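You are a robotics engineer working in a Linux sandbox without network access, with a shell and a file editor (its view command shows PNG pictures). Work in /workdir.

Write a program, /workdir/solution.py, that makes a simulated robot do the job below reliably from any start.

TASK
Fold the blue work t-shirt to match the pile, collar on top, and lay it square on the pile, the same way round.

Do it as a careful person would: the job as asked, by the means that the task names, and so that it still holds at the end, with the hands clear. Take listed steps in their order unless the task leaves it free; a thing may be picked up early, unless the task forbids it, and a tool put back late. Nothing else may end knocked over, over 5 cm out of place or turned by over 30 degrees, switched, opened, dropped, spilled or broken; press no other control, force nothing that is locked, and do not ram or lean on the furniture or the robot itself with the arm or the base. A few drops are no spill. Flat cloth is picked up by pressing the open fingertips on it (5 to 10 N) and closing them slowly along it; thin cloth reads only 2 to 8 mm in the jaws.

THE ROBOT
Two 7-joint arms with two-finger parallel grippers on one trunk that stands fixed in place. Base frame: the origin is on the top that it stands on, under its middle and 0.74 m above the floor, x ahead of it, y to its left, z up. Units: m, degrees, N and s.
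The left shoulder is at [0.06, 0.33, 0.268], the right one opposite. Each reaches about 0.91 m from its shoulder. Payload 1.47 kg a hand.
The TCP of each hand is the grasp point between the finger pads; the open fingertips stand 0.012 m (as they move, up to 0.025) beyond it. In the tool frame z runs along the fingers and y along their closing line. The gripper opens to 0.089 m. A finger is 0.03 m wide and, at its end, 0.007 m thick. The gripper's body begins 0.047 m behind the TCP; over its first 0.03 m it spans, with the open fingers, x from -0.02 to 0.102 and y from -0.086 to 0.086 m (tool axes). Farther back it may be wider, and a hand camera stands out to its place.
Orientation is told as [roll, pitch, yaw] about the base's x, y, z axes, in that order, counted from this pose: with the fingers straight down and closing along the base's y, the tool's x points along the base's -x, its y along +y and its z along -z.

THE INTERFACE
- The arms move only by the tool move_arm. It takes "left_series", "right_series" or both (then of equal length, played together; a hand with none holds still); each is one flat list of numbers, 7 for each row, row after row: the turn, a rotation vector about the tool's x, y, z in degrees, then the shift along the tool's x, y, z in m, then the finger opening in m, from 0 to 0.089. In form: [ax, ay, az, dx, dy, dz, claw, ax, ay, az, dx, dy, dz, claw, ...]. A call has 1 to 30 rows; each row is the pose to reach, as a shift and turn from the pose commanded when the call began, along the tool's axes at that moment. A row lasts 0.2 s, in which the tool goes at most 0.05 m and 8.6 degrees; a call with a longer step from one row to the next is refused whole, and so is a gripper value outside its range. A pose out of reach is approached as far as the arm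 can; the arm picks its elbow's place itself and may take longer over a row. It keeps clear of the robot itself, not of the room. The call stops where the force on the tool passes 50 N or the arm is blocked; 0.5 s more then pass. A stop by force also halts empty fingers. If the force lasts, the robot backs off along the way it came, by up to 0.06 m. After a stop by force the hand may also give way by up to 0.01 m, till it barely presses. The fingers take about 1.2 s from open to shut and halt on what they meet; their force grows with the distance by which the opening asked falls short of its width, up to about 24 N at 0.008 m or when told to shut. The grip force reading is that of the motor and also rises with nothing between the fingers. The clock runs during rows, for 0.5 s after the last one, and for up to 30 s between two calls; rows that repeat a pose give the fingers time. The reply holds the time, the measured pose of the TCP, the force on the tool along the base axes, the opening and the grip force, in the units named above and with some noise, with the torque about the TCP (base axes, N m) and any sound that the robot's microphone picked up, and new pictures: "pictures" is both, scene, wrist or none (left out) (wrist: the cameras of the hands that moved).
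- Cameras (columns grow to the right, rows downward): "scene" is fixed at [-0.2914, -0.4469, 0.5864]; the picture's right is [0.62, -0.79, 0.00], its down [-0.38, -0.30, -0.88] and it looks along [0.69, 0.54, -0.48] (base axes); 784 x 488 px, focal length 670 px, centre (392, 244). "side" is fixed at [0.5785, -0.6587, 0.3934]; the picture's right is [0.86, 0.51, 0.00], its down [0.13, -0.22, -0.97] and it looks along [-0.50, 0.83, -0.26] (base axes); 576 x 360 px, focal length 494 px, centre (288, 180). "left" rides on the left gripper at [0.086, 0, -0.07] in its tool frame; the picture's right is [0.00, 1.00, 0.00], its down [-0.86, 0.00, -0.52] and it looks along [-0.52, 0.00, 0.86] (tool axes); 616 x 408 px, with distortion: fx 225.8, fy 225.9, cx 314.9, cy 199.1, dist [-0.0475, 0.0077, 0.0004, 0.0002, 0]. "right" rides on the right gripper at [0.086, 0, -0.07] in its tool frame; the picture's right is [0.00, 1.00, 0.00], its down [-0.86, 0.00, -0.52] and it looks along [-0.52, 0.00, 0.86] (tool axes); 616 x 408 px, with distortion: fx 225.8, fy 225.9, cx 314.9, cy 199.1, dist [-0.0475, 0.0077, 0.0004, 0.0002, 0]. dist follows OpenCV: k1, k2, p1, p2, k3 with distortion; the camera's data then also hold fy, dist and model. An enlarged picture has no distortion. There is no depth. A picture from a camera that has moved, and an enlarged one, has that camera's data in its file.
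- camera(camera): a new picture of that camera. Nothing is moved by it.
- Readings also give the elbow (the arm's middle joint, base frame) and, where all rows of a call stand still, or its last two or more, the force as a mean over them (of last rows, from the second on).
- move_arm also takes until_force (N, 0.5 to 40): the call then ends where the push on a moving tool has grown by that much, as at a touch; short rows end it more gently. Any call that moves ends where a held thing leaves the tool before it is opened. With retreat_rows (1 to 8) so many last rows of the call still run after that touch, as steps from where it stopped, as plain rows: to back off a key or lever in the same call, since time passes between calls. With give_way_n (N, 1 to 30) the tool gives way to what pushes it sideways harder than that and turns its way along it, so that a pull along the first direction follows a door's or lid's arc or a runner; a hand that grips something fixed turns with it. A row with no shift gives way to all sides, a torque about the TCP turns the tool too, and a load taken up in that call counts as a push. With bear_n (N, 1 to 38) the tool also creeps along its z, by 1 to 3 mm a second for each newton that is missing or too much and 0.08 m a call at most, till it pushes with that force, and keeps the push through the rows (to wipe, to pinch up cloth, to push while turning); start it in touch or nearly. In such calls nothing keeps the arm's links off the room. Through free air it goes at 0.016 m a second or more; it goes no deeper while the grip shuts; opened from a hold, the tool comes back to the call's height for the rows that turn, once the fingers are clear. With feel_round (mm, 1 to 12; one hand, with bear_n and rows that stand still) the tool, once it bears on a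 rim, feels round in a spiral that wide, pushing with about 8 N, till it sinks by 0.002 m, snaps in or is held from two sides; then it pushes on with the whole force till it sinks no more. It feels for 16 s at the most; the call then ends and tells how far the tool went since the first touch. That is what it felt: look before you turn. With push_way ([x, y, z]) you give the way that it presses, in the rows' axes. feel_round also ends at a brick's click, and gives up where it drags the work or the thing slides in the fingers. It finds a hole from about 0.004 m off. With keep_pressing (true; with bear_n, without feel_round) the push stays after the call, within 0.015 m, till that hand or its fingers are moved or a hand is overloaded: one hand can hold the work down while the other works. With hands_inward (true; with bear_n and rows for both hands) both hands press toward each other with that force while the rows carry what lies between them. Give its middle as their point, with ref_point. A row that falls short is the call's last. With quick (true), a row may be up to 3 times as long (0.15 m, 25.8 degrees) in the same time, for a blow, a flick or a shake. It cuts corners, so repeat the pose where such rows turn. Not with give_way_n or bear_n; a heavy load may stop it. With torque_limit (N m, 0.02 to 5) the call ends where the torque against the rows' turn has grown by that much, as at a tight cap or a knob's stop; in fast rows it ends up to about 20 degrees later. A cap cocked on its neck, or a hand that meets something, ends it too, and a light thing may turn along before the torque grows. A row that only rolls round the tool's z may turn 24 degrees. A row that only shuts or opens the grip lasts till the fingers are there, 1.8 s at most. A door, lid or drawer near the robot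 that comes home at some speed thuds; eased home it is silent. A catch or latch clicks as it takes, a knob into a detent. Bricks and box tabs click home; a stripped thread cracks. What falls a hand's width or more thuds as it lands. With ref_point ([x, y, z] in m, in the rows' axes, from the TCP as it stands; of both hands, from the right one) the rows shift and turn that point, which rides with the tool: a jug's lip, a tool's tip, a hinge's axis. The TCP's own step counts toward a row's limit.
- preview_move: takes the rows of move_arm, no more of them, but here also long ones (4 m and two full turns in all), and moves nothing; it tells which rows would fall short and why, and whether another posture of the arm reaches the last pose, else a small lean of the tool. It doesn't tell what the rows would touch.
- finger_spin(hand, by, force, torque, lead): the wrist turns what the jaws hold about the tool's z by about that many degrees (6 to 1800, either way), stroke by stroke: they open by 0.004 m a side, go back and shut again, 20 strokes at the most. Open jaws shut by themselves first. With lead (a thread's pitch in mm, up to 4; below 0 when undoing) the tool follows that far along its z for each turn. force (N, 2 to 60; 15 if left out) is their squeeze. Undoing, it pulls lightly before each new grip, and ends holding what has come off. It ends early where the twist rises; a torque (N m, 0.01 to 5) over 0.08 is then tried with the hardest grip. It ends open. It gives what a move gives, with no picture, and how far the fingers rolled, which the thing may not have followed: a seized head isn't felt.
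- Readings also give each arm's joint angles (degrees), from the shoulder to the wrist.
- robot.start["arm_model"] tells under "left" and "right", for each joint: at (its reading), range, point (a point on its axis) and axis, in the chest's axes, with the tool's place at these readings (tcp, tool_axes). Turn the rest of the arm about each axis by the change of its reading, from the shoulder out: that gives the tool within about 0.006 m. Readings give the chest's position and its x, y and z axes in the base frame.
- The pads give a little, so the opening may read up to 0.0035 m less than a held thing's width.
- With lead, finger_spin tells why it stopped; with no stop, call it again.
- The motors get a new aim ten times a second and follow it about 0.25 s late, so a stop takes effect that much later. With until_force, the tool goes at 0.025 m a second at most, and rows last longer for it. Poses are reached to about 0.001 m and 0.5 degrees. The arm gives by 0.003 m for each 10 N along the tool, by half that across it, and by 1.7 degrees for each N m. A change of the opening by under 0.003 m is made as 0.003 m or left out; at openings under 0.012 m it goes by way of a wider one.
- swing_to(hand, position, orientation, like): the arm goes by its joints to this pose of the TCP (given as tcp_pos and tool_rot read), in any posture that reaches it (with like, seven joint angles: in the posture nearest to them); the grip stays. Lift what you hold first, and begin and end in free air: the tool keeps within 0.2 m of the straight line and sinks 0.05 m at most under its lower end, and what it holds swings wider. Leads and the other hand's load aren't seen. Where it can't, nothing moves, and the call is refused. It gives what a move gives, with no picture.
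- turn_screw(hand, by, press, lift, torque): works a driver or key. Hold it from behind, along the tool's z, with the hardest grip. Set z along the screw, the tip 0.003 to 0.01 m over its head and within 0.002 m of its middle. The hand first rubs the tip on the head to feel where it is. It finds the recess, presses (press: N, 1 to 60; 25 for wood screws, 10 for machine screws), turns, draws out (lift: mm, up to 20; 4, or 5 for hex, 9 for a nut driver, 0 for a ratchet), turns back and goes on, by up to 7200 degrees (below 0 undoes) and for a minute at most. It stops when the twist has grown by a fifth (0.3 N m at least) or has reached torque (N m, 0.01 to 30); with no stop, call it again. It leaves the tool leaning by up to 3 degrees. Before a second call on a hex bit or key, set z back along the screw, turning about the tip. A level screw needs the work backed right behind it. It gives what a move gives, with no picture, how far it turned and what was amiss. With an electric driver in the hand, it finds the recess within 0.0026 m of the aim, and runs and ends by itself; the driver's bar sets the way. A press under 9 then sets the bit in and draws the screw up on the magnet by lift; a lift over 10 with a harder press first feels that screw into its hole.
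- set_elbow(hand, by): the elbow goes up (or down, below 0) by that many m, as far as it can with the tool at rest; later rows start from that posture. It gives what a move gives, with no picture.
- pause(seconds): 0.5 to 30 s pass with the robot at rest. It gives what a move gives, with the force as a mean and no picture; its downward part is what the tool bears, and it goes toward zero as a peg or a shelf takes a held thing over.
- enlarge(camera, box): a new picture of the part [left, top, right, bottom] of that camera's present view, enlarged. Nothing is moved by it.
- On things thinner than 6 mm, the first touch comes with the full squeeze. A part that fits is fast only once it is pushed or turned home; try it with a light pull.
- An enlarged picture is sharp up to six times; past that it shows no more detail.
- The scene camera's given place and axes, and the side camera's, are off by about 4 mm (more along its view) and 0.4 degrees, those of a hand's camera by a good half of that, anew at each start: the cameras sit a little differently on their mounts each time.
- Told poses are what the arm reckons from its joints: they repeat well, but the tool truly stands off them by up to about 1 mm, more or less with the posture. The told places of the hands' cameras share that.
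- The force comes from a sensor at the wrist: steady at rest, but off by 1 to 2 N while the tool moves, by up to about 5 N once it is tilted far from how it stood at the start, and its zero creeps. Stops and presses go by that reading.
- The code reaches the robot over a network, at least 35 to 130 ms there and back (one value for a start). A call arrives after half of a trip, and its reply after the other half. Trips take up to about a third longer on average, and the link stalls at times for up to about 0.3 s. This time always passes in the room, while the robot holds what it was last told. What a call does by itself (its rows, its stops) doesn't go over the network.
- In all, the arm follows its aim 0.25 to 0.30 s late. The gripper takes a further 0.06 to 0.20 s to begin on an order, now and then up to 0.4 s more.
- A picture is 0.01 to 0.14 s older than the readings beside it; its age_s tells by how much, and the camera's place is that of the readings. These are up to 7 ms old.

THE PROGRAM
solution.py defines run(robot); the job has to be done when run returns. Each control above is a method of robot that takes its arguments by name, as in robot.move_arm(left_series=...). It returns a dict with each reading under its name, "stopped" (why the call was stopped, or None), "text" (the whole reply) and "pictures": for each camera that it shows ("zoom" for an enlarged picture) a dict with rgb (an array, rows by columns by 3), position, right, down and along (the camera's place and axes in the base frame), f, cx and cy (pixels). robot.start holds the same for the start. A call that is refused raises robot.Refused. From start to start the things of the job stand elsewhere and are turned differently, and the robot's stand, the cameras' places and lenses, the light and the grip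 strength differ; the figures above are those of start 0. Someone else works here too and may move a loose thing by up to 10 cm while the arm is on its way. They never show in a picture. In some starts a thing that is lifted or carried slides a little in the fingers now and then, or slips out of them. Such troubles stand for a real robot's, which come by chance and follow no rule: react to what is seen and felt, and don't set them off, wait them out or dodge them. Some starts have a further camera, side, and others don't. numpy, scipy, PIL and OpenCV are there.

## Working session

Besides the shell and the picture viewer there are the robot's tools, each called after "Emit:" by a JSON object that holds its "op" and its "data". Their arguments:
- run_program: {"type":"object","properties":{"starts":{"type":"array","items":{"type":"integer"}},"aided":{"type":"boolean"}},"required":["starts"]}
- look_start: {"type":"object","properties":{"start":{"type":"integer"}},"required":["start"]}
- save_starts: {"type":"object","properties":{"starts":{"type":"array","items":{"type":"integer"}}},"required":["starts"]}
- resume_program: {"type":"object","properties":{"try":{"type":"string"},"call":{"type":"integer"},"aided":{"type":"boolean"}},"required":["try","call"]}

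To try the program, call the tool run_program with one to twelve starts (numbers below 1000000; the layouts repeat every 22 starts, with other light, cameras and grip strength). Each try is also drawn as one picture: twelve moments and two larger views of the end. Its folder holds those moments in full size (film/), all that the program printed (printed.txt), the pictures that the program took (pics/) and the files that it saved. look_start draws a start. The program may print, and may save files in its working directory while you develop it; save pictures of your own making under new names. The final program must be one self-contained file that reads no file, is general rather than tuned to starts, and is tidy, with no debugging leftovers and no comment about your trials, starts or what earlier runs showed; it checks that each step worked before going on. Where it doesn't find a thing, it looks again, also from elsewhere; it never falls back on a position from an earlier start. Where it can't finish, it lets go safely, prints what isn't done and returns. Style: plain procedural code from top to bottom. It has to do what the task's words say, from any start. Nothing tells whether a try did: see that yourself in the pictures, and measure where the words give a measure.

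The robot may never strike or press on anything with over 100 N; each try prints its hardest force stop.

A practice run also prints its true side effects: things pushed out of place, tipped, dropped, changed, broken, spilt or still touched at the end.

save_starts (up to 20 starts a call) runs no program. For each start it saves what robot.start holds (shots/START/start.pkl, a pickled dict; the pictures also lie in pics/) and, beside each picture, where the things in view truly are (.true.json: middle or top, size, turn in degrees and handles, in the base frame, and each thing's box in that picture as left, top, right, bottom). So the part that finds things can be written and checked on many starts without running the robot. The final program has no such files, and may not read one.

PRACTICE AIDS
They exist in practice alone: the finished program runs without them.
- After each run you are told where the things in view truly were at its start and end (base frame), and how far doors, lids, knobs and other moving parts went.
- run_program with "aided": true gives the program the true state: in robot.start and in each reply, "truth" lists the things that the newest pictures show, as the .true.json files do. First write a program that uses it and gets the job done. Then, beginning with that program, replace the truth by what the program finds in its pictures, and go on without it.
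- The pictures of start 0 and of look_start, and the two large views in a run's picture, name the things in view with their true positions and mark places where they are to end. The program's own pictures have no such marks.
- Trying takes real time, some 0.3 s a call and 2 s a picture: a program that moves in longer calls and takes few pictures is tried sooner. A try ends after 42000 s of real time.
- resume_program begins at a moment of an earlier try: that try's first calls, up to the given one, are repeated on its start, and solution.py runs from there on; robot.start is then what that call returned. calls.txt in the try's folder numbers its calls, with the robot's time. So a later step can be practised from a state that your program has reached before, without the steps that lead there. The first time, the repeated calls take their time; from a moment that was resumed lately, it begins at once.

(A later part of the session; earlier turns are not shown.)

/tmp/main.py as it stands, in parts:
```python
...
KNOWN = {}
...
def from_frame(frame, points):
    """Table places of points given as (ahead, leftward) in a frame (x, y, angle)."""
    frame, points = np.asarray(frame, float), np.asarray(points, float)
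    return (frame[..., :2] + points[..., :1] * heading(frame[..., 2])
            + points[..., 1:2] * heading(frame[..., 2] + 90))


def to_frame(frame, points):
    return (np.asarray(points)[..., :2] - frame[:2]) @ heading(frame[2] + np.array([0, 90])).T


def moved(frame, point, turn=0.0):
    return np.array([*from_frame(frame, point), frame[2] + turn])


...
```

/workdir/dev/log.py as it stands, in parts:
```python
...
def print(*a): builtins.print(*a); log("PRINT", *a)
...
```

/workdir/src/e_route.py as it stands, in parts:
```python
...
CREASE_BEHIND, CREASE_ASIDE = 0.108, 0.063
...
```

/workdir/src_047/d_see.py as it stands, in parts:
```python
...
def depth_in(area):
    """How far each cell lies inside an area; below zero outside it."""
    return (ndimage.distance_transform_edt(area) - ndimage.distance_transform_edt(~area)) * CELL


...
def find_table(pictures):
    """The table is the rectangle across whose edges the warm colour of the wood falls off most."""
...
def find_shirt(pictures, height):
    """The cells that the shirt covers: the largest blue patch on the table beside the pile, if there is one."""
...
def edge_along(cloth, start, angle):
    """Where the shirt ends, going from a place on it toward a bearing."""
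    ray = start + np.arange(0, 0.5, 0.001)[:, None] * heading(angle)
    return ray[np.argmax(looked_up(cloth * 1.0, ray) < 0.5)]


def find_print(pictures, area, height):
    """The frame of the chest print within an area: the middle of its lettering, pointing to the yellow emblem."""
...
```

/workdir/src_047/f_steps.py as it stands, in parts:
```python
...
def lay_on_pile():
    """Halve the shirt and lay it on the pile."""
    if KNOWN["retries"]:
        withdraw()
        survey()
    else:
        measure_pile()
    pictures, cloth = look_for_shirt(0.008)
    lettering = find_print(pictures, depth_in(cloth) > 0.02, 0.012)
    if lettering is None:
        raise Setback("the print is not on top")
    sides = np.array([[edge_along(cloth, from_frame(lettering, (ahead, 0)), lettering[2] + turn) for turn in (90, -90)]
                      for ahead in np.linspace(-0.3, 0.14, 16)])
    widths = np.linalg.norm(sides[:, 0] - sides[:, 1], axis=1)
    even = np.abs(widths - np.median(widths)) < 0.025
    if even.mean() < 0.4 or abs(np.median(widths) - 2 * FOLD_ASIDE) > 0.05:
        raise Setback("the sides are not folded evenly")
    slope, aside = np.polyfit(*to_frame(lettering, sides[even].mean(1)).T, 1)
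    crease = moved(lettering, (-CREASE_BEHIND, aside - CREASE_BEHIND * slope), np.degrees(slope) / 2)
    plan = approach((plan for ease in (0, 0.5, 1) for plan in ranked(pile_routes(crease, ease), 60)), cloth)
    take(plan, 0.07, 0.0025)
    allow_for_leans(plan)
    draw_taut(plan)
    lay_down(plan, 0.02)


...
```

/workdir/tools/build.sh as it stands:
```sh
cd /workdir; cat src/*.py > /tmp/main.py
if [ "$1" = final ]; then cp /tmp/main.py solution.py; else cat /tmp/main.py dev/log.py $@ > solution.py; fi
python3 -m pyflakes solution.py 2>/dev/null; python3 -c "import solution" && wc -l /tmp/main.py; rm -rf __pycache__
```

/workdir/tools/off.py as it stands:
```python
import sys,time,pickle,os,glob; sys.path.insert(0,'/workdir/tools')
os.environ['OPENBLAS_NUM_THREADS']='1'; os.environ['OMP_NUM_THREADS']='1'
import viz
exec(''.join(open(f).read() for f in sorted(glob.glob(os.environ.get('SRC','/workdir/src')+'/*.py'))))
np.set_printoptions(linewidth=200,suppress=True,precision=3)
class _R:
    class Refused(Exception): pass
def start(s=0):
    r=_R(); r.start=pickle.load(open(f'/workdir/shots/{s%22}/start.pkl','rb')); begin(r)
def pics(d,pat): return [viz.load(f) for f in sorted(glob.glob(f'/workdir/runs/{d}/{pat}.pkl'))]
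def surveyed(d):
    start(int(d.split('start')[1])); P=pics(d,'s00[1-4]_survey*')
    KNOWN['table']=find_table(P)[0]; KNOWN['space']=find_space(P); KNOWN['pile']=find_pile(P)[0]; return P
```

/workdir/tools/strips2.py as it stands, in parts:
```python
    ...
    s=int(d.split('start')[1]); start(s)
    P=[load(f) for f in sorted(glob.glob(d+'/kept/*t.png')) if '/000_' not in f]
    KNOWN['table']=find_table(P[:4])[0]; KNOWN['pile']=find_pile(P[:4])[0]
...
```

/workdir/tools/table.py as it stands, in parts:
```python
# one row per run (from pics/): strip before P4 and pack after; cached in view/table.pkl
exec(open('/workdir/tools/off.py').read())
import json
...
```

View /workdir/view/a.jpg

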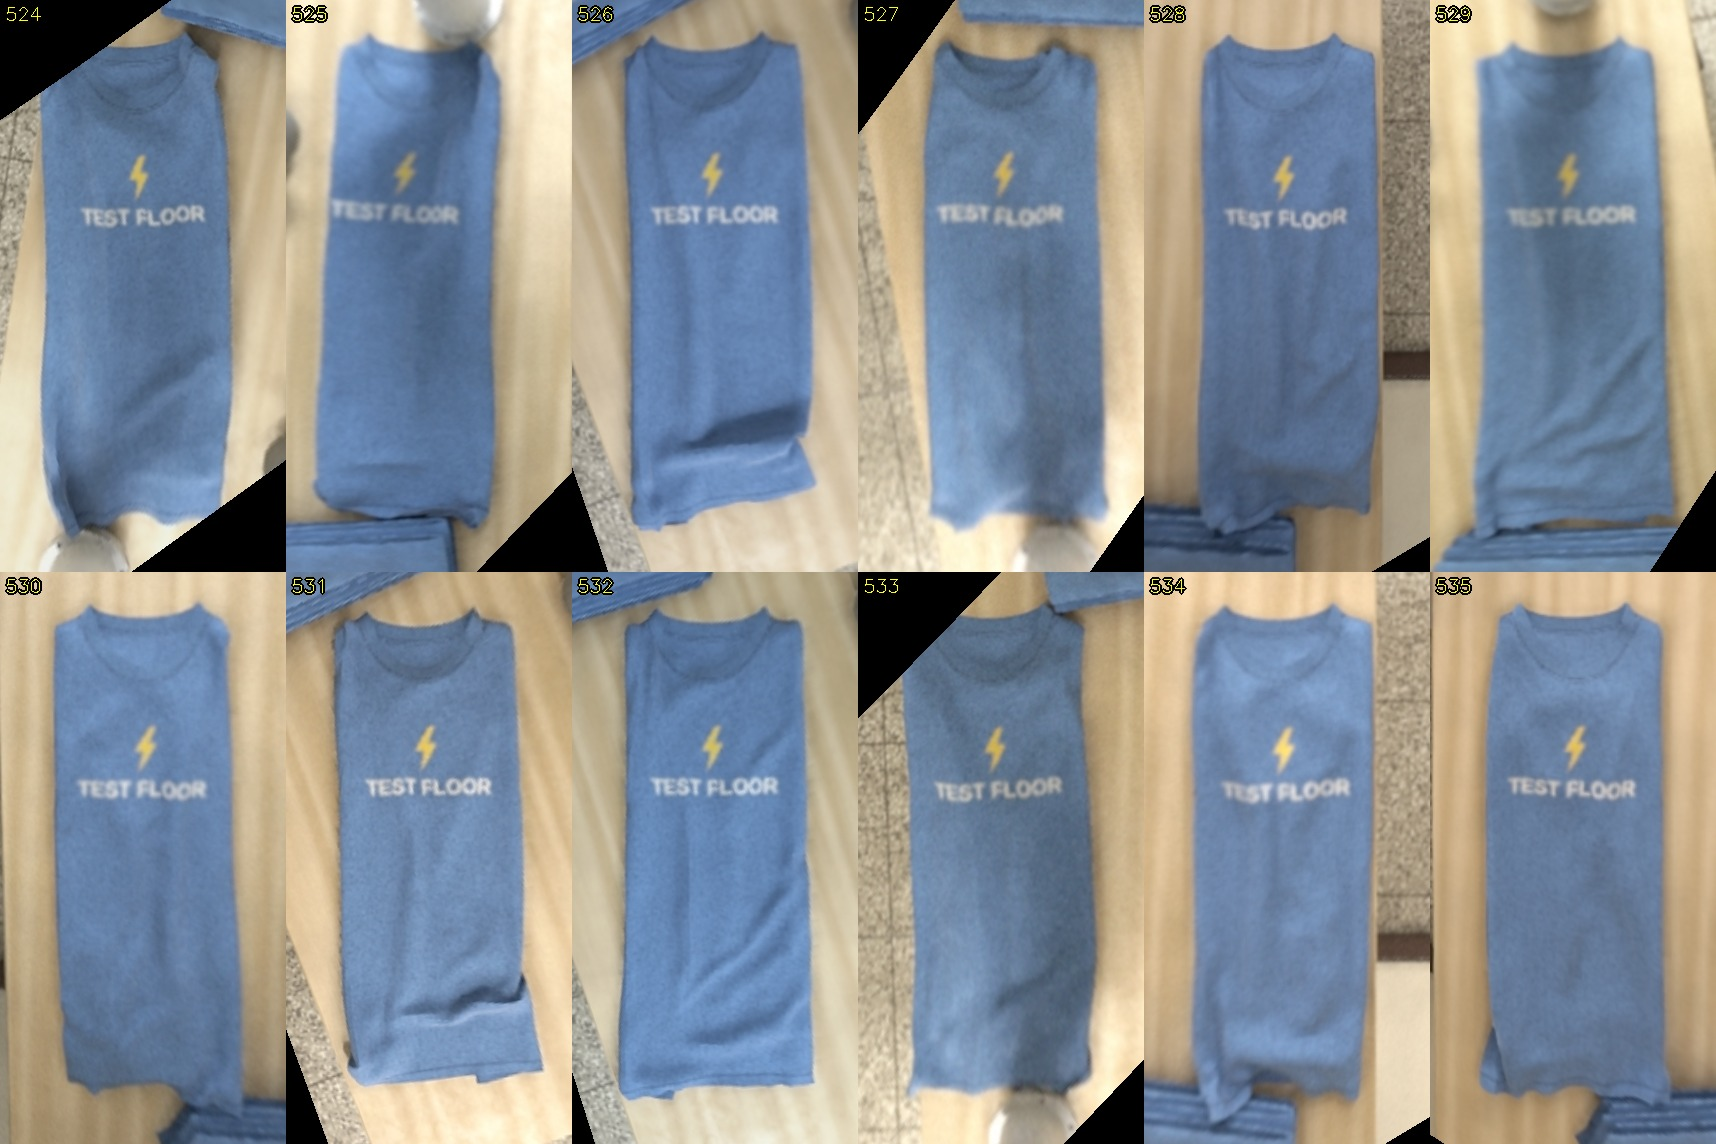

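```bash
cd /workdir && cat src/d_see.py
```

```text
# ---------------------------------------------------------------- seeing

# The shirts are bluer than the first of these tints, the table is less blue than the second.
BLUE, WOOD = 0.13, -0.07


def seen_at(picture, values, places, height):
    """Values over a hand's picture, read at places of that height; NaN out of view and behind the open jaws."""
    rays = np.concatenate([places, np.full(places.shape[:-1] + (1,), height)], -1) - picture["position"]
    depth = np.maximum(rays @ picture["along"], 1e-3)
    x, y = np.clip(rays @ picture["right"] / depth, -2.5, 2.5), np.clip(rays @ picture["down"] / depth, -1.5, 1.5)
    hidden = (y > 0.74) | ((y > 0.16) & (np.abs(x) > 0.3) & (np.abs(x) < 0.55 + 1.4 * y))
    k1, k2, p1, p2, k3 = picture.get("dist", [0] * 5)
    square = x * x + y * y
    scale = 1 + square * (k1 + square * (k2 + square * k3))
    column = picture["cx"] + picture["f"] * (x * scale + 2 * p1 * x * y + p2 * (square + 2 * x * x))
    row = picture["cy"] + picture.get("fy", picture["f"]) * (y * scale + p1 * (square + 2 * y * y) + 2 * p2 * x * y)
    read = ndimage.map_coordinates(values, [row - 0.5, column - 0.5], order=1, cval=np.nan)
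    return np.where(hidden, np.nan, read)


def blueness(picture, places, height):
    """The tint at some places, freed of the picture's colour cast by way of the wood, the warmest colour in view."""
    red, _, blue = np.moveaxis(picture["rgb"].astype(float), 2, 0)
    tint = (blue - red) / (blue + red + 20)
    cast = np.percentile(ndimage.uniform_filter(tint, 9), 4) + 0.235
    return seen_at(picture, tint - np.clip(cast, -0.1, 0.1), places, height)


def blend(pictures, layers, places):
    """One map from a map per picture, each counting most straight under its camera; zero where none sees."""
    weights = np.array([np.isfinite(layer) / (0.05 + ((places - picture["position"][:2]) ** 2).sum(-1)) ** 3
                        for picture, layer in zip(pictures, layers)])
    return (weights * np.nan_to_num(layers)).sum(0) / np.maximum(weights.sum(0), 1e-9)


def blue_map(pictures, places, height):
    return blend(pictures, [blueness(picture, places, height) for picture in pictures], places)


def depth_in(area):
    """How far each cell lies inside an area; below zero outside it."""
    return (ndimage.distance_transform_edt(area) - ndimage.distance_transform_edt(~area)) * CELL


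def best_rectangle(scores, size):
    """The frame of the rectangle of that size that gathers the most of a map over the grid, and its mean."""
    def best_at(angle):
        frame = np.array([0.3, 0.0, angle])
        cells = np.float32((from_frame(frame, patch) - GRID[0, 0]) / CELL)
        means = cv2.blur(cv2.remap(smooth, cells[..., 1], cells[..., 0], cv2.INTER_LINEAR), window,
                         borderType=cv2.BORDER_CONSTANT)
        return means.max(), *from_frame(frame, patch[means >= means.max() - 1e-4].mean(0)), angle

    step = 0.005
    smooth = cv2.GaussianBlur(np.float32(scores), (0, 0), 1.5)
    patch = np.stack(np.meshgrid(*[np.arange(-1.1, 1.1, step)] * 2, indexing="ij"), -1)
    window = tuple(int(side / step) // 2 * 2 + 1 for side in size[::-1])
    rough = max(best_at(angle) for angle in range(0, 180, 2))[3]
    mean, *frame = max(best_at(angle) for angle in rough + np.arange(-2, 2.1, 0.5))
    return np.array(frame), mean


def find_table(pictures):
    """The table is the rectangle across whose edges the warm colour of the wood falls off most."""
    slopes = []
    for picture in pictures:
        tint = blueness(picture, GRID, 0.0)
        slope = np.gradient(ndimage.gaussian_filter(np.where(tint > BLUE, np.nan, tint), 2), CELL)
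        slopes.append(slope / np.hypot(np.hypot(*slope), 3.0))
    outflow = sum(np.gradient(blend(pictures, [slope[axis] for slope in slopes], GRID), CELL, axis=axis)
                  for axis in (0, 1))
    frame, mean = best_rectangle(outflow, TABLE)
    return frame, mean * TABLE.prod() / (2 * TABLE.sum())


def find_space(pictures):
    """How far each cell lies inside the space for the arms: the table, the robot's place and where grainy floor shows."""
    table = outside(KNOWN["table"], TABLE, GRID)
    clear = table < 0.02
    for picture in pictures:
        light = np.log(picture["rgb"].sum(-1) + 30.0)
        grain = ndimage.median_filter(np.abs(ndimage.gaussian_laplace(light, 1.2))[::2, ::2], 7)
        grain = seen_at(picture, cv2.resize(grain, light.shape[::-1]), GRID, 0.0)
        clear |= grain > 1.25 * np.nanmedian(grain[table < 0])
    clear = ndimage.gaussian_filter(clear * 1.0, 0.015 / CELL) > 0.5
    own = np.all(np.abs(GRID) < (0.22, 0.48), -1)
    free = (table < 0) | own | (depth_in(clear) > 0.075)
    return ndimage.gaussian_filter(depth_in(free), 3)


def find_pile(pictures):
    """The pile is the blue rectangle with free edges; its frame points to the collar, away from the lettering."""
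    tint = blue_map(pictures, GRID, PILE_HEIGHT - 0.01)
    blue = ndimage.binary_fill_holes(tint > BLUE) * 1.0
    frame, _ = best_rectangle(blue - 0.9 * ndimage.gaussian_filter(blue, 0.03 / CELL), FOLDED)
    filled = blue[outside(frame, FOLDED, GRID) < 0].mean()
    inner = outside(frame, FOLDED, GRID) < -0.045
    printed = inner & (tint < 0.7 * np.median(tint[inner]))
    if printed.sum() < 50:
        return frame, 0.0
    if to_frame(frame, GRID[printed])[:, 0].mean() > 0:
        frame[2] = wrapped(frame[2] + 180)
    return frame, filled


def find_shirt(pictures, height):
    """The cells that the shirt covers: the largest blue patch on the table beside the pile, if there is one."""
    tint = blue_map(pictures, GRID, height)
    tint[(outside(KNOWN["table"], TABLE, GRID) > 0.04) | (outside(KNOWN["pile"], FOLDED, GRID) < 0.025)] = 0
    patches, count = ndimage.label(ndimage.binary_opening(tint > BLUE, iterations=2))
    areas = np.bincount(patches.ravel())[1:] * CELL ** 2
    if not count or areas.max() < 0.02:
        return None
    return ndimage.binary_fill_holes(patches == 1 + areas.argmax())


def farthest(cloth, angle):
    """The point of the shirt that lies farthest toward a bearing."""
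    points = GRID[cloth]
    reach = points @ heading(angle)
    return points[reach > reach.max() - CELL].mean(0)


def just_inside(cloth, ends):
    """Places a finger's width inside some ends of the shirt."""
    points = GRID[cloth]
    return np.array([points[np.linalg.norm(points - end, axis=1) < 0.048].mean(0) for end in ends])


def far_ends(cloth):
    """The two ends of the shirt, the way it is longest."""
    points = GRID[cloth]
    angle = max(range(0, 180, 3), key=lambda angle: np.ptp(points @ heading(angle)))
    return np.array([farthest(cloth, angle), farthest(cloth, angle + 180)])


def corners_toward(cloth, angle):
    """The shirt's corners toward a bearing: the one to the left of that way, then the other."""
    return np.array([farthest(cloth, angle + 32), farthest(cloth, angle - 32)])


def find_shoulder(cloth, angle, sign):
    """The frame between the tips of a collar that lies toward a bearing, as told by the left (1) or the right (-1)
    shoulder, and how far the outline of that shoulder is off its shape."""
    shape = np.array([(-0.017, 0.02), (-0.01, 0.05), (-0.001, 0.072), (-0.009, 0.085), (-0.015, 0.1), (-0.022, 0.12),
                      (-0.032, 0.145), (-0.043, 0.17)]) * [1, sign]
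    middle = GRID[cloth].mean(0)
    tries = np.mgrid[-0.05:0.02:0.001, -0.07:0.07:0.002, -20:21:2].reshape(3, -1).T
    tries[:, 0] += (farthest(cloth, angle) - middle) @ heading(angle)
    frames = np.c_[from_frame((*middle, angle), tries), angle + tries[:, 2]]
    misfits = np.sqrt((looked_up(depth_in(cloth), from_frame(frames[:, None], shape)) ** 2).mean(1))
    return frames[misfits.argmin()], misfits.min()


def creases(pictures, cloth, place):
    """How sharply light and shade change on the cloth about a place."""
    lights = [seen_at(picture, np.log(picture["rgb"].sum(-1) + 30.0), GRID, 0.008) for picture in pictures]
    sharpness = blend(pictures, [np.abs(ndimage.gaussian_laplace(light, 2.5)) for light in lights], GRID)
    return np.percentile(sharpness[(depth_in(cloth) > 0.016) & (np.linalg.norm(GRID - place, axis=-1) < 0.045)], 95)


def edge_along(cloth, start, angle):
    """Where the shirt ends, going from a place on it toward a bearing."""
    ray = start + np.arange(0, 0.5, 0.001)[:, None] * heading(angle)
    return ray[np.argmax(looked_up(cloth * 1.0, ray) < 0.5)]


def find_print(pictures, area, height):
    """The frame of the chest print within an area: the middle of its lettering, pointing to the yellow emblem."""
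    tint = blue_map(pictures, GRID[area], height)
    places, pale = GRID[area][tint < 0.72 * np.median(tint)], tint[tint < 0.72 * np.median(tint)]
    if len(places) < 200 or pale.min() > -0.05:
        return None
    emblem = np.median(places[pale < pale.min() / 2], 0)
    letters = places[np.linalg.norm(places - emblem, axis=1) > 0.045]
    counts = [(np.sum(np.abs((letters - emblem) @ heading(angle) + 0.058) < 0.014), angle) for angle in range(360)]
    letters = letters[np.abs((letters - emblem) @ heading(max(counts)[1]) + 0.058) < 0.02]
    if len(letters) < 100:
        return None
    across = np.linalg.svd(letters - letters.mean(0), full_matrices=False)[2][1]
    frame = np.array([*letters.mean(0), bearing(across * np.sign(across @ (emblem - letters.mean(0))))])
    frame[:2] = from_frame(frame, (0, np.percentile(to_frame(frame, letters)[:, 1], [2, 98]).mean()))
    return frame
```

```bash
cd /workdir && python3 - <<'EOF'
p='src/d_see.py'; t=open(p).read()
a='''def best_rectangle(scores, size):'''
b='''def without_notches(area):
    return depth_in(depth_in(area) > -0.02) >= 0.02


def best_rectangle(scores, size):'''
assert a in t; open(p,'w').write(t.replace(a,b))
p='src/f_steps.py'; t=open(p).read()
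a='''    lettering = find_print(pictures, depth_in(cloth) > 0.02, 0.012)
'''
b='''    cloth = without_notches(cloth)
'''+a
assert a in t; open(p,'w').write(t.replace(a,b))
EOF
cat > /tmp/t.py <<'EOF'
exec(open('/workdir/tools/off.py').read())
import json
def load(f):
    p={k:np.array(v) if isinstance(v,list) else v for k,v in json.load(open(f[:-3]+'json')).items()}; p['rgb']=cv2.imread(f)[...,::-1].copy(); return p
TB=pickle.load(open('view/table.pkl','rb'))
def crease(pictures,cloth):
    lettering = find_print(pictures, depth_in(cloth) > 0.02, 0.012)
    sides = np.array([[edge_along(cloth, from_frame(lettering, (ahead, 0)), lettering[2] + turn) for turn in (90, -90)] for ahead in np.linspace(-0.3, 0.14, 16)])
    widths = np.linalg.norm(sides[:, 0] - sides[:, 1], axis=1); even = np.abs(widths - np.median(widths)) < 0.025
    slope, aside = np.polyfit(*to_frame(lettering, sides[even].mean(1)).T, 1)
    return moved(lettering, (-CREASE_BEHIND, aside - CREASE_BEHIND * slope), np.degrees(slope) / 2),np.median(widths),aside
for d in sorted(glob.glob('runs/047*')):
    s=int(d.split('start')[1]); start(s)
    P=[load(f) for f in sorted(glob.glob(d+'/kept/*t.png')) if '/000_' not in f]
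    KNOWN['table']=find_table(P[:4])[0]; KNOWN['pile']=TB[d]['F']
    Q=P[-5:-3]; c=find_shirt(Q,.008); c2=without_notches(c); a,b=crease(Q,c),crease(Q,c2)
    print(s,(c&~c2).sum(),(c2&~c).sum(),(b[0]-a[0])*[1000,1000,1],'%.3f %.3f aside %.3f %.3f'%(a[1],b[1],a[2],b[2]))
EOF
python3 /tmp/t.py; sed -n 40,75p runs/047_start530/calls.txt | cut -c1-150
```

```text
524 0 3 [0. 0. 0.] 0.260 0.260 aside 0.014 0.014
525 0 385 [-0.922  1.24  -1.188] 0.228 0.228 aside 0.024 -0.012
526 0 39 [0. 0. 0.] 0.249 0.249 aside -0.004 -0.004
527 0 13 [0. 0. 0.] 0.244 0.244 aside -0.013 -0.013
528 0 15 [-0.067 -0.    -0.004] 0.246 0.247 aside -0.004 -0.004
529 0 4 [0. 0. 0.] 0.252 0.252 aside 0.004 0.004
530 0 8 [0. 0. 0.] 0.245 0.245 aside -0.002 -0.002
531 0 16 [0. 0. 0.] 0.254 0.254 aside 0.000 0.000
532 0 11 [0. 0. 0.] 0.253 0.253 aside -0.001 -0.001
533 0 10 [0. 0. 0.] 0.248 0.248 aside 0.006 0.006
534 0 12 [0.07  0.    0.007] 0.246 0.246 aside 0.007 0.007
535 0 29 [-0.044  0.    -0.019] 0.245 0.245 aside -0.003 -0.003
40 118.1 s move_arm
41 118.1 s preview_move
42 118.2 s camera
43 118.2 s camera
44 120.3 s move_arm
45 124.5 s move_arm
46 126.8 s move_arm
47 128.1 s move_arm
48 132.5 s move_arm
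49 133.9 s swing_to
50 135.4 s swing_to
51 135.5 s camera
52 135.5 s camera
53 137.3 s swing_to
54 138.8 s swing_to
55 138.8 s camera
56 138.9 s camera
57 157.1 s swing_to
58 158.7 s swing_to
59 162.7 s move_arm
60 162.7 s preview_move
61 162.8 s camera
62 162.8 s camera
63 165.1 s move_arm
64 173.5 s move_arm
65 174.8 s move_arm
66 179.7 s move_arm
67 181.7 s move_arm
68 185.4 s move_arm
69 189.2 s move_arm
70 190.6 s move_arm
71 191.9 s move_arm
72 196.4 s move_arm
73 198.3 s swing_to
74 199.3 s swing_to
75 199.4 s camera
```

View /workdir/runs/047_start530/film.png

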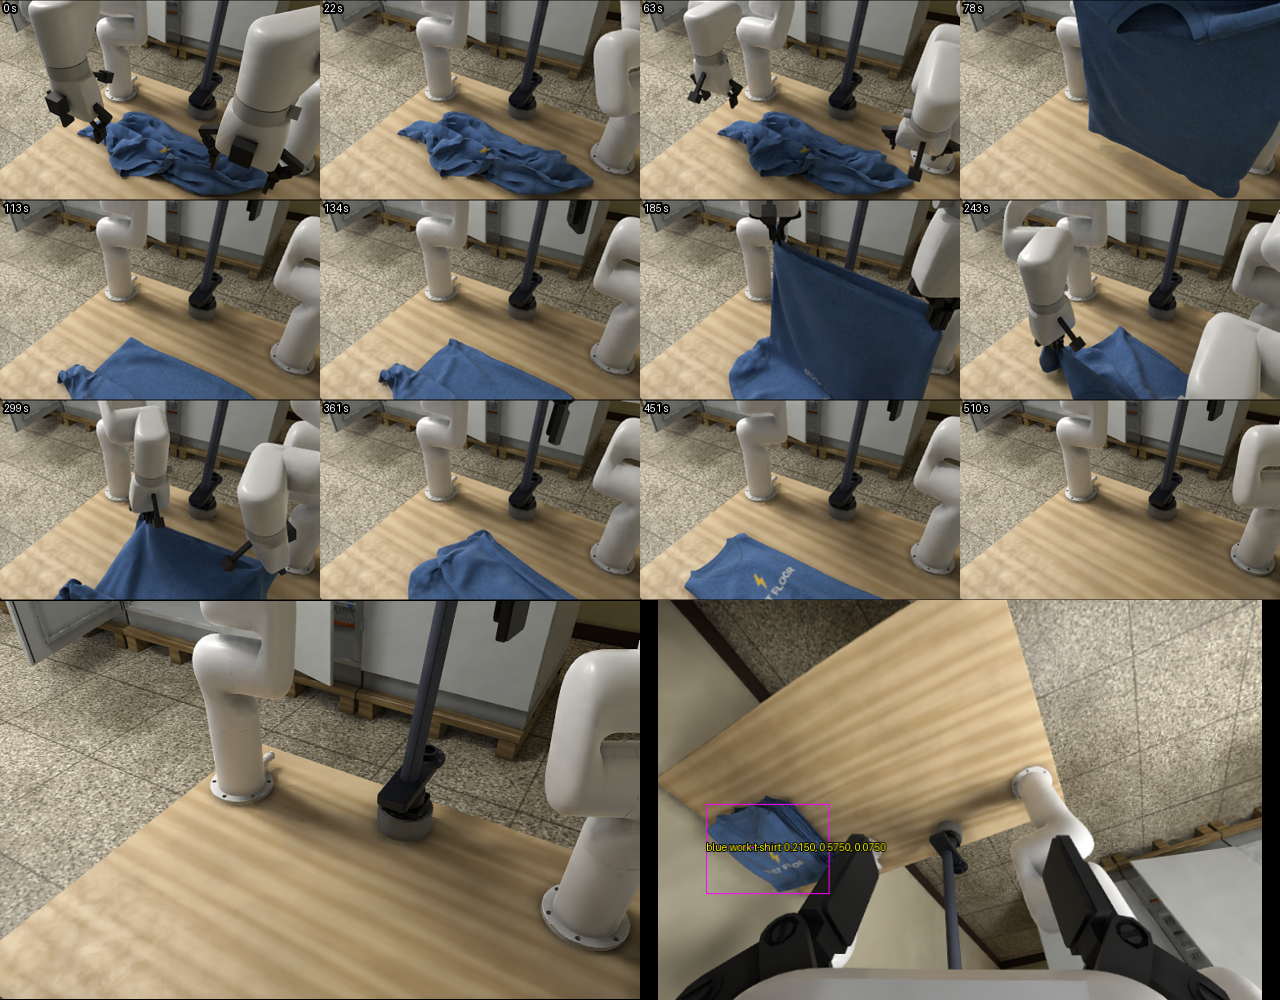

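```bash
cd /workdir && bash tools/build.sh final; python3 -c "import ast;ast.parse(open('solution.py').read())"; rm -rf src_048; cp -r src src_048; cp solution.py src_048/solution.txt; grep -n -i "start [0-9]\|try 0\|trial\|debug\|truth\|layout" solution.py
```

```text
1193 /tmp/main.py
```

Emit:
{"op": "run_program", "data": {"starts": [536,537,538,539,540,541,542,543,544,545,546,547]}}

```text
start 536: the program ran to its end; ended at 311 s after 98 calls; force stops 0; side effects: none; picture: runs/048_start536/film.png
truly, at the start (base frame, m): blue work t-shirt middle [0.283, 0.324, 0.018], its own corners (two of the hem, then the upper outer ends) [[0.195, 0.105, 0.002], [0.36, 0.537, 0.002], [0.333, 0.622, 0.02], [0.182, 0.035, 0.015]], the middle of its top edge [0.196, 0.368, 0.018], 31% lying open; folded work t-shirt middle [0.351, -0.26, 0.049], turned 98.0 degrees; folded work t-shirt middle [0.342, -0.261, 0.029], turned 99.0 degrees; folded work t-shirt middle [0.337, -0.27, 0.009], turned 96.0 degrees
truly, at the end (base frame, m): blue work t-shirt middle [0.362, -0.26, 0.073], its own corners (two of the hem, then the upper outer ends) [[0.251, -0.333, 0.076], [0.234, -0.185, 0.061], [0.263, -0.294, 0.083], [0.292, -0.314, 0.071]], the middle of its top edge [0.179, -0.281, 0.061], 29% lying open

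start 537: the program ran to its end; ended at 338 s after 103 calls; force stops 0; side effects: none; picture: runs/048_start537/film.png
truly, at the start (base frame, m): blue work t-shirt middle [0.245, -0.028, 0.02], its own corners (two of the hem, then the upper outer ends) [[0.379, -0.221, 0.002], [0.113, 0.156, 0.002], [0.023, 0.175, 0.022], [0.424, -0.281, 0.011]], the middle of its top edge [0.22, -0.032, 0.048], 29% lying open; folded work t-shirt middle [0.641, -0.33, 0.049], turned 134.0 degrees; folded work t-shirt middle [0.631, -0.333, 0.029], turned 135.0 degrees
truly, at the end (base frame, m): blue work t-shirt middle [0.651, -0.319, 0.073], its own corners (two of the hem, then the upper outer ends) [[0.6, -0.505, 0.068], [0.507, -0.392, 0.062], [0.592, -0.393, 0.065], [0.579, -0.353, 0.075]], the middle of its top edge [0.522, -0.435, 0.061], 27% lying open

start 538: the program ran to its end; ended at 347 s after 103 calls; force stops 0; side effects: none; picture: runs/048_start538/film.png
truly, at the start (base frame, m): blue work t-shirt middle [0.273, -0.003, 0.02], its own corners (two of the hem, then the upper outer ends) [[0.187, -0.225, 0.002], [0.351, 0.211, 0.002], [0.321, 0.3, 0.016], [0.175, -0.293, 0.017]], the middle of its top edge [0.24, 0.03, 0.058], 28% lying open
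truly, at the end (base frame, m): blue work t-shirt middle [0.149, -0.56, 0.074], its own corners (two of the hem, then the upper outer ends) [[0.029, -0.609, 0.077], [0.03, -0.505, 0.073], [0.054, -0.587, 0.072], [0.064, -0.51, 0.085]], the middle of its top edge [-0.035, -0.567, 0.061], 29% lying open

start 539: the program ran to its end; ended at 344 s after 103 calls; force stops 0; side effects: none; picture: runs/048_start539/film.png
truly, at the start (base frame, m): blue work t-shirt middle [0.277, 0.023, 0.019], its own corners (two of the hem, then the upper outer ends) [[0.437, -0.15, 0.002], [0.125, 0.192, 0.001], [0.034, 0.2, 0.019], [0.487, -0.193, 0.016]], the middle of its top edge [0.2, -0.002, 0.041], 29% lying open; folded work t-shirt middle [0.582, -0.393, 0.049], turned 129.0 degrees; folded work t-shirt middle [0.567, -0.391, 0.029], turned 130.0 degrees
truly, at the end (base frame, m): blue work t-shirt middle [0.591, -0.381, 0.072], its own corners (two of the hem, then the upper outer ends) [[0.528, -0.553, 0.062], [0.454, -0.443, 0.062], [0.533, -0.456, 0.071], [0.504, -0.432, 0.078]], the middle of its top edge [0.444, -0.479, 0.061], 29% lying open

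start 540: the program ran to its end; ended at 344 s after 103 calls; force stops 0; side effects: none; picture: runs/048_start540/film.png
truly, at the start (base frame, m): blue work t-shirt middle [0.26, 0.023, 0.019], its own corners (two of the hem, then the upper outer ends) [[0.441, -0.123, 0.002], [0.079, 0.161, 0.002], [-0.006, 0.16, 0.012], [0.504, -0.163, 0.016]], the middle of its top edge [0.177, -0.057, 0.005], 30% lying open; folded work t-shirt middle [0.559, -0.438, 0.049], turned 128.0 degrees; folded work t-shirt middle [0.544, -0.436, 0.029], turned 129.0 degrees; folded work t-shirt middle [0.543, -0.443, 0.009], turned 126.0 degrees
truly, at the end (base frame, m): blue work t-shirt middle [0.566, -0.435, 0.075], its own corners (two of the hem, then the upper outer ends) [[0.492, -0.57, 0.069], [0.44, -0.487, 0.063], [0.476, -0.48, 0.072], [0.498, -0.517, 0.085]], the middle of its top edge [0.432, -0.554, 0.061], 28% lying open

start 541: the program ran to its end; ended at 332 s after 98 calls; force stops 0; side effects: none; picture: runs/048_start541/film.png
truly, at the start (base frame, m): blue work t-shirt middle [0.313, 0.324, 0.018], its own corners (two of the hem, then the upper outer ends) [[0.339, 0.09, 0.002], [0.289, 0.549, 0.002], [0.209, 0.615, 0.016], [0.354, 0.012, 0.017]], the middle of its top edge [0.225, 0.324, 0.028], 31% lying open; folded work t-shirt middle [0.366, -0.266, 0.049], turned 85.0 degrees; folded work t-shirt middle [0.356, -0.255, 0.029], turned 86.0 degrees; folded work t-shirt middle [0.351, -0.257, 0.009], turned 83.0 degrees
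truly, at the end (base frame, m): blue work t-shirt middle [0.379, -0.265, 0.074], its own corners (two of the hem, then the upper outer ends) [[0.235, -0.325, 0.064], [0.258, -0.206, 0.065], [0.291, -0.246, 0.065], [0.308, -0.207, 0.087]], the middle of its top edge [0.199, -0.244, 0.061], 28% lying open

start 542: the program ran to its end; ended at 334 s after 98 calls; force stops 0; side effects: none; picture: runs/048_start542/film.png
truly, at the start (base frame, m): blue work t-shirt middle [0.303, 0.267, 0.019], its own corners (two of the hem, then the upper outer ends) [[0.358, 0.037, 0.002], [0.239, 0.482, 0.002], [0.175, 0.544, 0.02], [0.387, -0.026, 0.011]], the middle of its top edge [0.208, 0.256, 0.018], 29% lying open; folded work t-shirt middle [0.367, -0.236, 0.049], turned 88.0 degrees; folded work t-shirt middle [0.356, -0.23, 0.029], turned 89.0 degrees; folded work t-shirt middle [0.351, -0.233, 0.009], turned 87.0 degrees
truly, at the end (base frame, m): blue work t-shirt middle [0.38, -0.236, 0.074], its own corners (two of the hem, then the upper outer ends) [[0.219, -0.336, 0.063], [0.232, -0.183, 0.065], [0.295, -0.203, 0.068], [0.317, -0.172, 0.081]], the middle of its top edge [0.196, -0.234, 0.061], 26% lying open

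start 543: the program ran to its end; ended at 322 s after 103 calls; force stops 0; side effects: none; picture: runs/048_start543/film.png
truly, at the start (base frame, m): blue work t-shirt middle [0.209, 0.049, 0.02], its own corners (two of the hem, then the upper outer ends) [[0.403, -0.089, 0.002], [0.021, 0.173, 0.002], [-0.078, 0.17, 0.024], [0.463, -0.13, 0.013]], the middle of its top edge [0.186, 0.021, 0.041], 29% lying open; folded work t-shirt middle [0.557, -0.352, 0.049], turned 140.0 degrees; folded work t-shirt middle [0.552, -0.36, 0.029], turned 141.0 degrees; folded work t-shirt middle [0.551, -0.366, 0.009], turned 138.0 degrees
truly, at the end (base frame, m): blue work t-shirt middle [0.571, -0.343, 0.074], its own corners (two of the hem, then the upper outer ends) [[0.552, -0.512, 0.072], [0.422, -0.41, 0.07], [0.509, -0.399, 0.064], [0.475, -0.387, 0.082]], the middle of its top edge [0.458, -0.479, 0.061], 27% lying open

start 544: the program ran to its end; ended at 338 s after 103 calls; force stops 0; side effects: none; picture: runs/048_start544/film.png
truly, at the start (base frame, m): blue work t-shirt middle [0.152, -0.049, 0.02], its own corners (two of the hem, then the upper outer ends) [[0.238, -0.27, 0.002], [0.073, 0.162, 0.002], [-0.023, 0.212, 0.017], [0.254, -0.347, 0.016]], the middle of its top edge [0.134, -0.036, 0.041], 28% lying open; folded work t-shirt middle [0.528, -0.394, 0.049], turned 124.0 degrees; folded work t-shirt middle [0.514, -0.391, 0.029], turned 125.0 degrees; folded work t-shirt middle [0.515, -0.401, 0.009], turned 123.0 degrees
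truly, at the end (base frame, m): blue work t-shirt middle [0.535, -0.384, 0.073], its own corners (two of the hem, then the upper outer ends) [[0.466, -0.537, 0.064], [0.371, -0.41, 0.067], [0.421, -0.407, 0.071], [0.451, -0.394, 0.088]], the middle of its top edge [0.397, -0.498, 0.061], 28% lying open

start 545: the program ran to its end; ended at 336 s after 103 calls; force stops 0; side effects: none; picture: runs/048_start545/film.png
truly, at the start (base frame, m): blue work t-shirt middle [0.206, 0.053, 0.02], its own corners (two of the hem, then the upper outer ends) [[0.295, 0.269, 0.002], [0.121, -0.157, 0.001], [0.153, -0.241, 0.017], [0.324, 0.341, 0.012]], the middle of its top edge [0.229, 0.014, 0.047], 29% lying open; folded work t-shirt middle [0.251, 0.57, 0.049], turned -85.0 degrees; folded work t-shirt middle [0.26, 0.572, 0.029], turned -84.0 degrees; folded work t-shirt middle [0.265, 0.576, 0.009], turned -87.0 degrees
truly, at the end (base frame, m): blue work t-shirt middle [0.24, 0.562, 0.073], its own corners (two of the hem, then the upper outer ends) [[0.362, 0.615, 0.072], [0.392, 0.464, 0.064], [0.337, 0.581, 0.088], [0.323, 0.606, 0.082]], the middle of its top edge [0.418, 0.565, 0.061], 28% lying open

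start 546: the program ran to its end; ended at 361 s after 103 calls; force stops 0; side effects: none; picture: runs/048_start546/film.png
truly, at the start (base frame, m): blue work t-shirt middle [0.189, 0.013, 0.02], its own corners (two of the hem, then the upper outer ends) [[0.353, -0.155, 0.002], [0.022, 0.168, 0.002], [-0.076, 0.173, 0.013], [0.418, -0.188, 0.017]], the middle of its top edge [0.171, 0.004, 0.042], 28% lying open; folded work t-shirt middle [0.578, -0.443, 0.049], turned 128.0 degrees; folded work t-shirt middle [0.563, -0.441, 0.029], turned 129.0 degrees; folded work t-shirt middle [0.562, -0.448, 0.009], turned 127.0 degrees
truly, at the end (base frame, m): blue work t-shirt middle [0.587, -0.434, 0.072], its own corners (two of the hem, then the upper outer ends) [[0.534, -0.612, 0.064], [0.429, -0.465, 0.062], [0.506, -0.479, 0.067], [0.502, -0.478, 0.08]], the middle of its top edge [0.446, -0.551, 0.061], 28% lying open

start 547: the program ran to its end; ended at 341 s after 103 calls; force stops 0; side effects: none; picture: runs/048_start547/film.png
truly, at the start (base frame, m): blue work t-shirt middle [0.299, 0.019, 0.019], its own corners (two of the hem, then the upper outer ends) [[0.481, -0.129, 0.002], [0.118, 0.157, 0.002], [0.023, 0.153, 0.015], [0.543, -0.164, 0.017]], the middle of its top edge [0.226, -0.053, 0.008], 30% lying open; folded work t-shirt middle [0.563, -0.407, 0.049], turned 139.0 degrees; folded work t-shirt middle [0.557, -0.414, 0.029], turned 140.0 degrees; folded work t-shirt middle [0.556, -0.421, 0.009], turned 137.0 degrees
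truly, at the end (base frame, m): blue work t-shirt middle [0.569, -0.402, 0.072], its own corners (two of the hem, then the upper outer ends) [[0.584, -0.585, 0.075], [0.435, -0.49, 0.064], [0.477, -0.469, 0.066], [0.482, -0.44, 0.082]], the middle of its top edge [0.465, -0.547, 0.061], 28% lying open
```

```bash
cd /workdir; cmp solution.py src_048/solution.txt && echo same; ls runs/048_start536; (python3 tools/table.py '048*' > /tmp/tab.txt 2>&1 &) ; python3 tools/final.py '048*' 2>&1 | tail -14; for d in runs/048*; do cat $d/printed.txt 2>/dev/null; done; sleep 25; cat /tmp/tab.txt
```

```text
same
calls.txt
film
film.png
pics
printed.txt
solution.py
D8  048/536  sh  139 -154 mid  139 -150 back  140 -138 len  188 -180 | pile sh  139 -140 mid  138 -140 back  133 -141 len  174 -179 | over 23
B9  048/537  sh  142 -145 mid  141 -143 back  136 -138 len  177 -187 | pile sh  139 -140 mid  137 -140 back  133 -141 len  175 -179 | over 12
A10 048/538  sh  137 -166 mid  133 -161 back  134 -143 len  190 -178 | pile sh  137 -142 mid  136 -141 back  135 -138 len  172 -179 | over 24
B11 048/539  sh  152 -156 mid  143 -147 back  130 -141 len  180 -187 | pile sh  139 -139 mid  138 -139 back  133 -141 len  175 -179 | over 17
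B12 048/540  sh  151 -137 mid  144 -138 back  129 -136 len  187 -178 | pile sh  138 -138 mid  136 -139 back  132 -140 len  172 -179 | over 20
D13 048/541  sh  144 -135 mid  143 -136 back  143 -137 len  185 -181 | pile sh  140 -139 mid  138 -140 back  134 -141 len  174 -179 | over 18
D14 048/542  sh  140 -136 mid  135 -136 back  129 -138 len  185 -177 | pile sh  139 -139 mid  137 -140 back  132 -141 len  174 -179 | over 21
b15 048/543  sh  145 -136 mid  138 -136 back  134 -137 len  177 -187 | pile sh  139 -140 mid  137 -140 back  133 -141 len  175 -180 | over 15
b16 048/544  sh  136 -153 mid  137 -146 back  130 -138 len  187 -186 | pile sh  140 -140 mid  138 -140 back  134 -141 len  177 -180 | over 19
C17 048/545  sh  134 -166 mid  132 -159 back  130 -143 len  184 -187 | pile sh  137 -140 mid  136 -139 back  131 -139 len  174 -178 | over 27
B18 048/546  sh  151 -143 mid  145 -153 back  131 -142 len  185 -186 | pile sh  139 -140 mid  137 -140 back  133 -141 len  176 -180 | over 16
B19 048/547  sh  162 -143 mid  147 -142 back  135 -137 len  187 -186 | pile sh  138 -139 mid  137 -140 back  133 -142 len  174 -179 | over 25
A10 048/538 strip 244 top 235 off  -2 | sh 303 mid 294 ctr -15 len 190 ridge  22
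b15 048/543 strip 238 top 246 off  -4 | sh 281 mid 274 ctr   5 len 177 ridge  54
B18 048/546 strip 242 top 243 off  10 | sh 294 mid 298 ctr   4 len 185 ridge  44
B11 048/539 strip 244 top 242 off   3 | sh 307 mid 291 ctr  -2 len 180 ridge  64
B19 048/547 strip 244 top 249 off   4 | sh 305 mid 290 ctr   9 len 187 ridge  36
b16 048/544 strip 248 top 246 off   4 | sh 289 mid 283 ctr  -8 len 187 ridge  39
B9  048/537 strip 250 top 241 off   8 | sh 288 mid 284 ctr  -2 len 177 ridge  32
B12 048/540 strip 250 top 243 off  -3 | sh 288 mid 282 ctr   7 len 187 ridge  39
C17 048/545 strip 248 top 238 off   4 | sh 300 mid 291 ctr -16 len 184 ridge  56
D14 048/542 strip 247 top 242 off   1 | sh 276 mid 271 ctr   2 len 185 ridge  39
D8  048/536 strip 249 top 236 off  -3 | sh 293 mid 289 ctr  -7 len 188 ridge  31
D13 048/541 strip 250 top 246 off   1 | sh 279 mid 279 ctr   5 len 185 ridge  30
```

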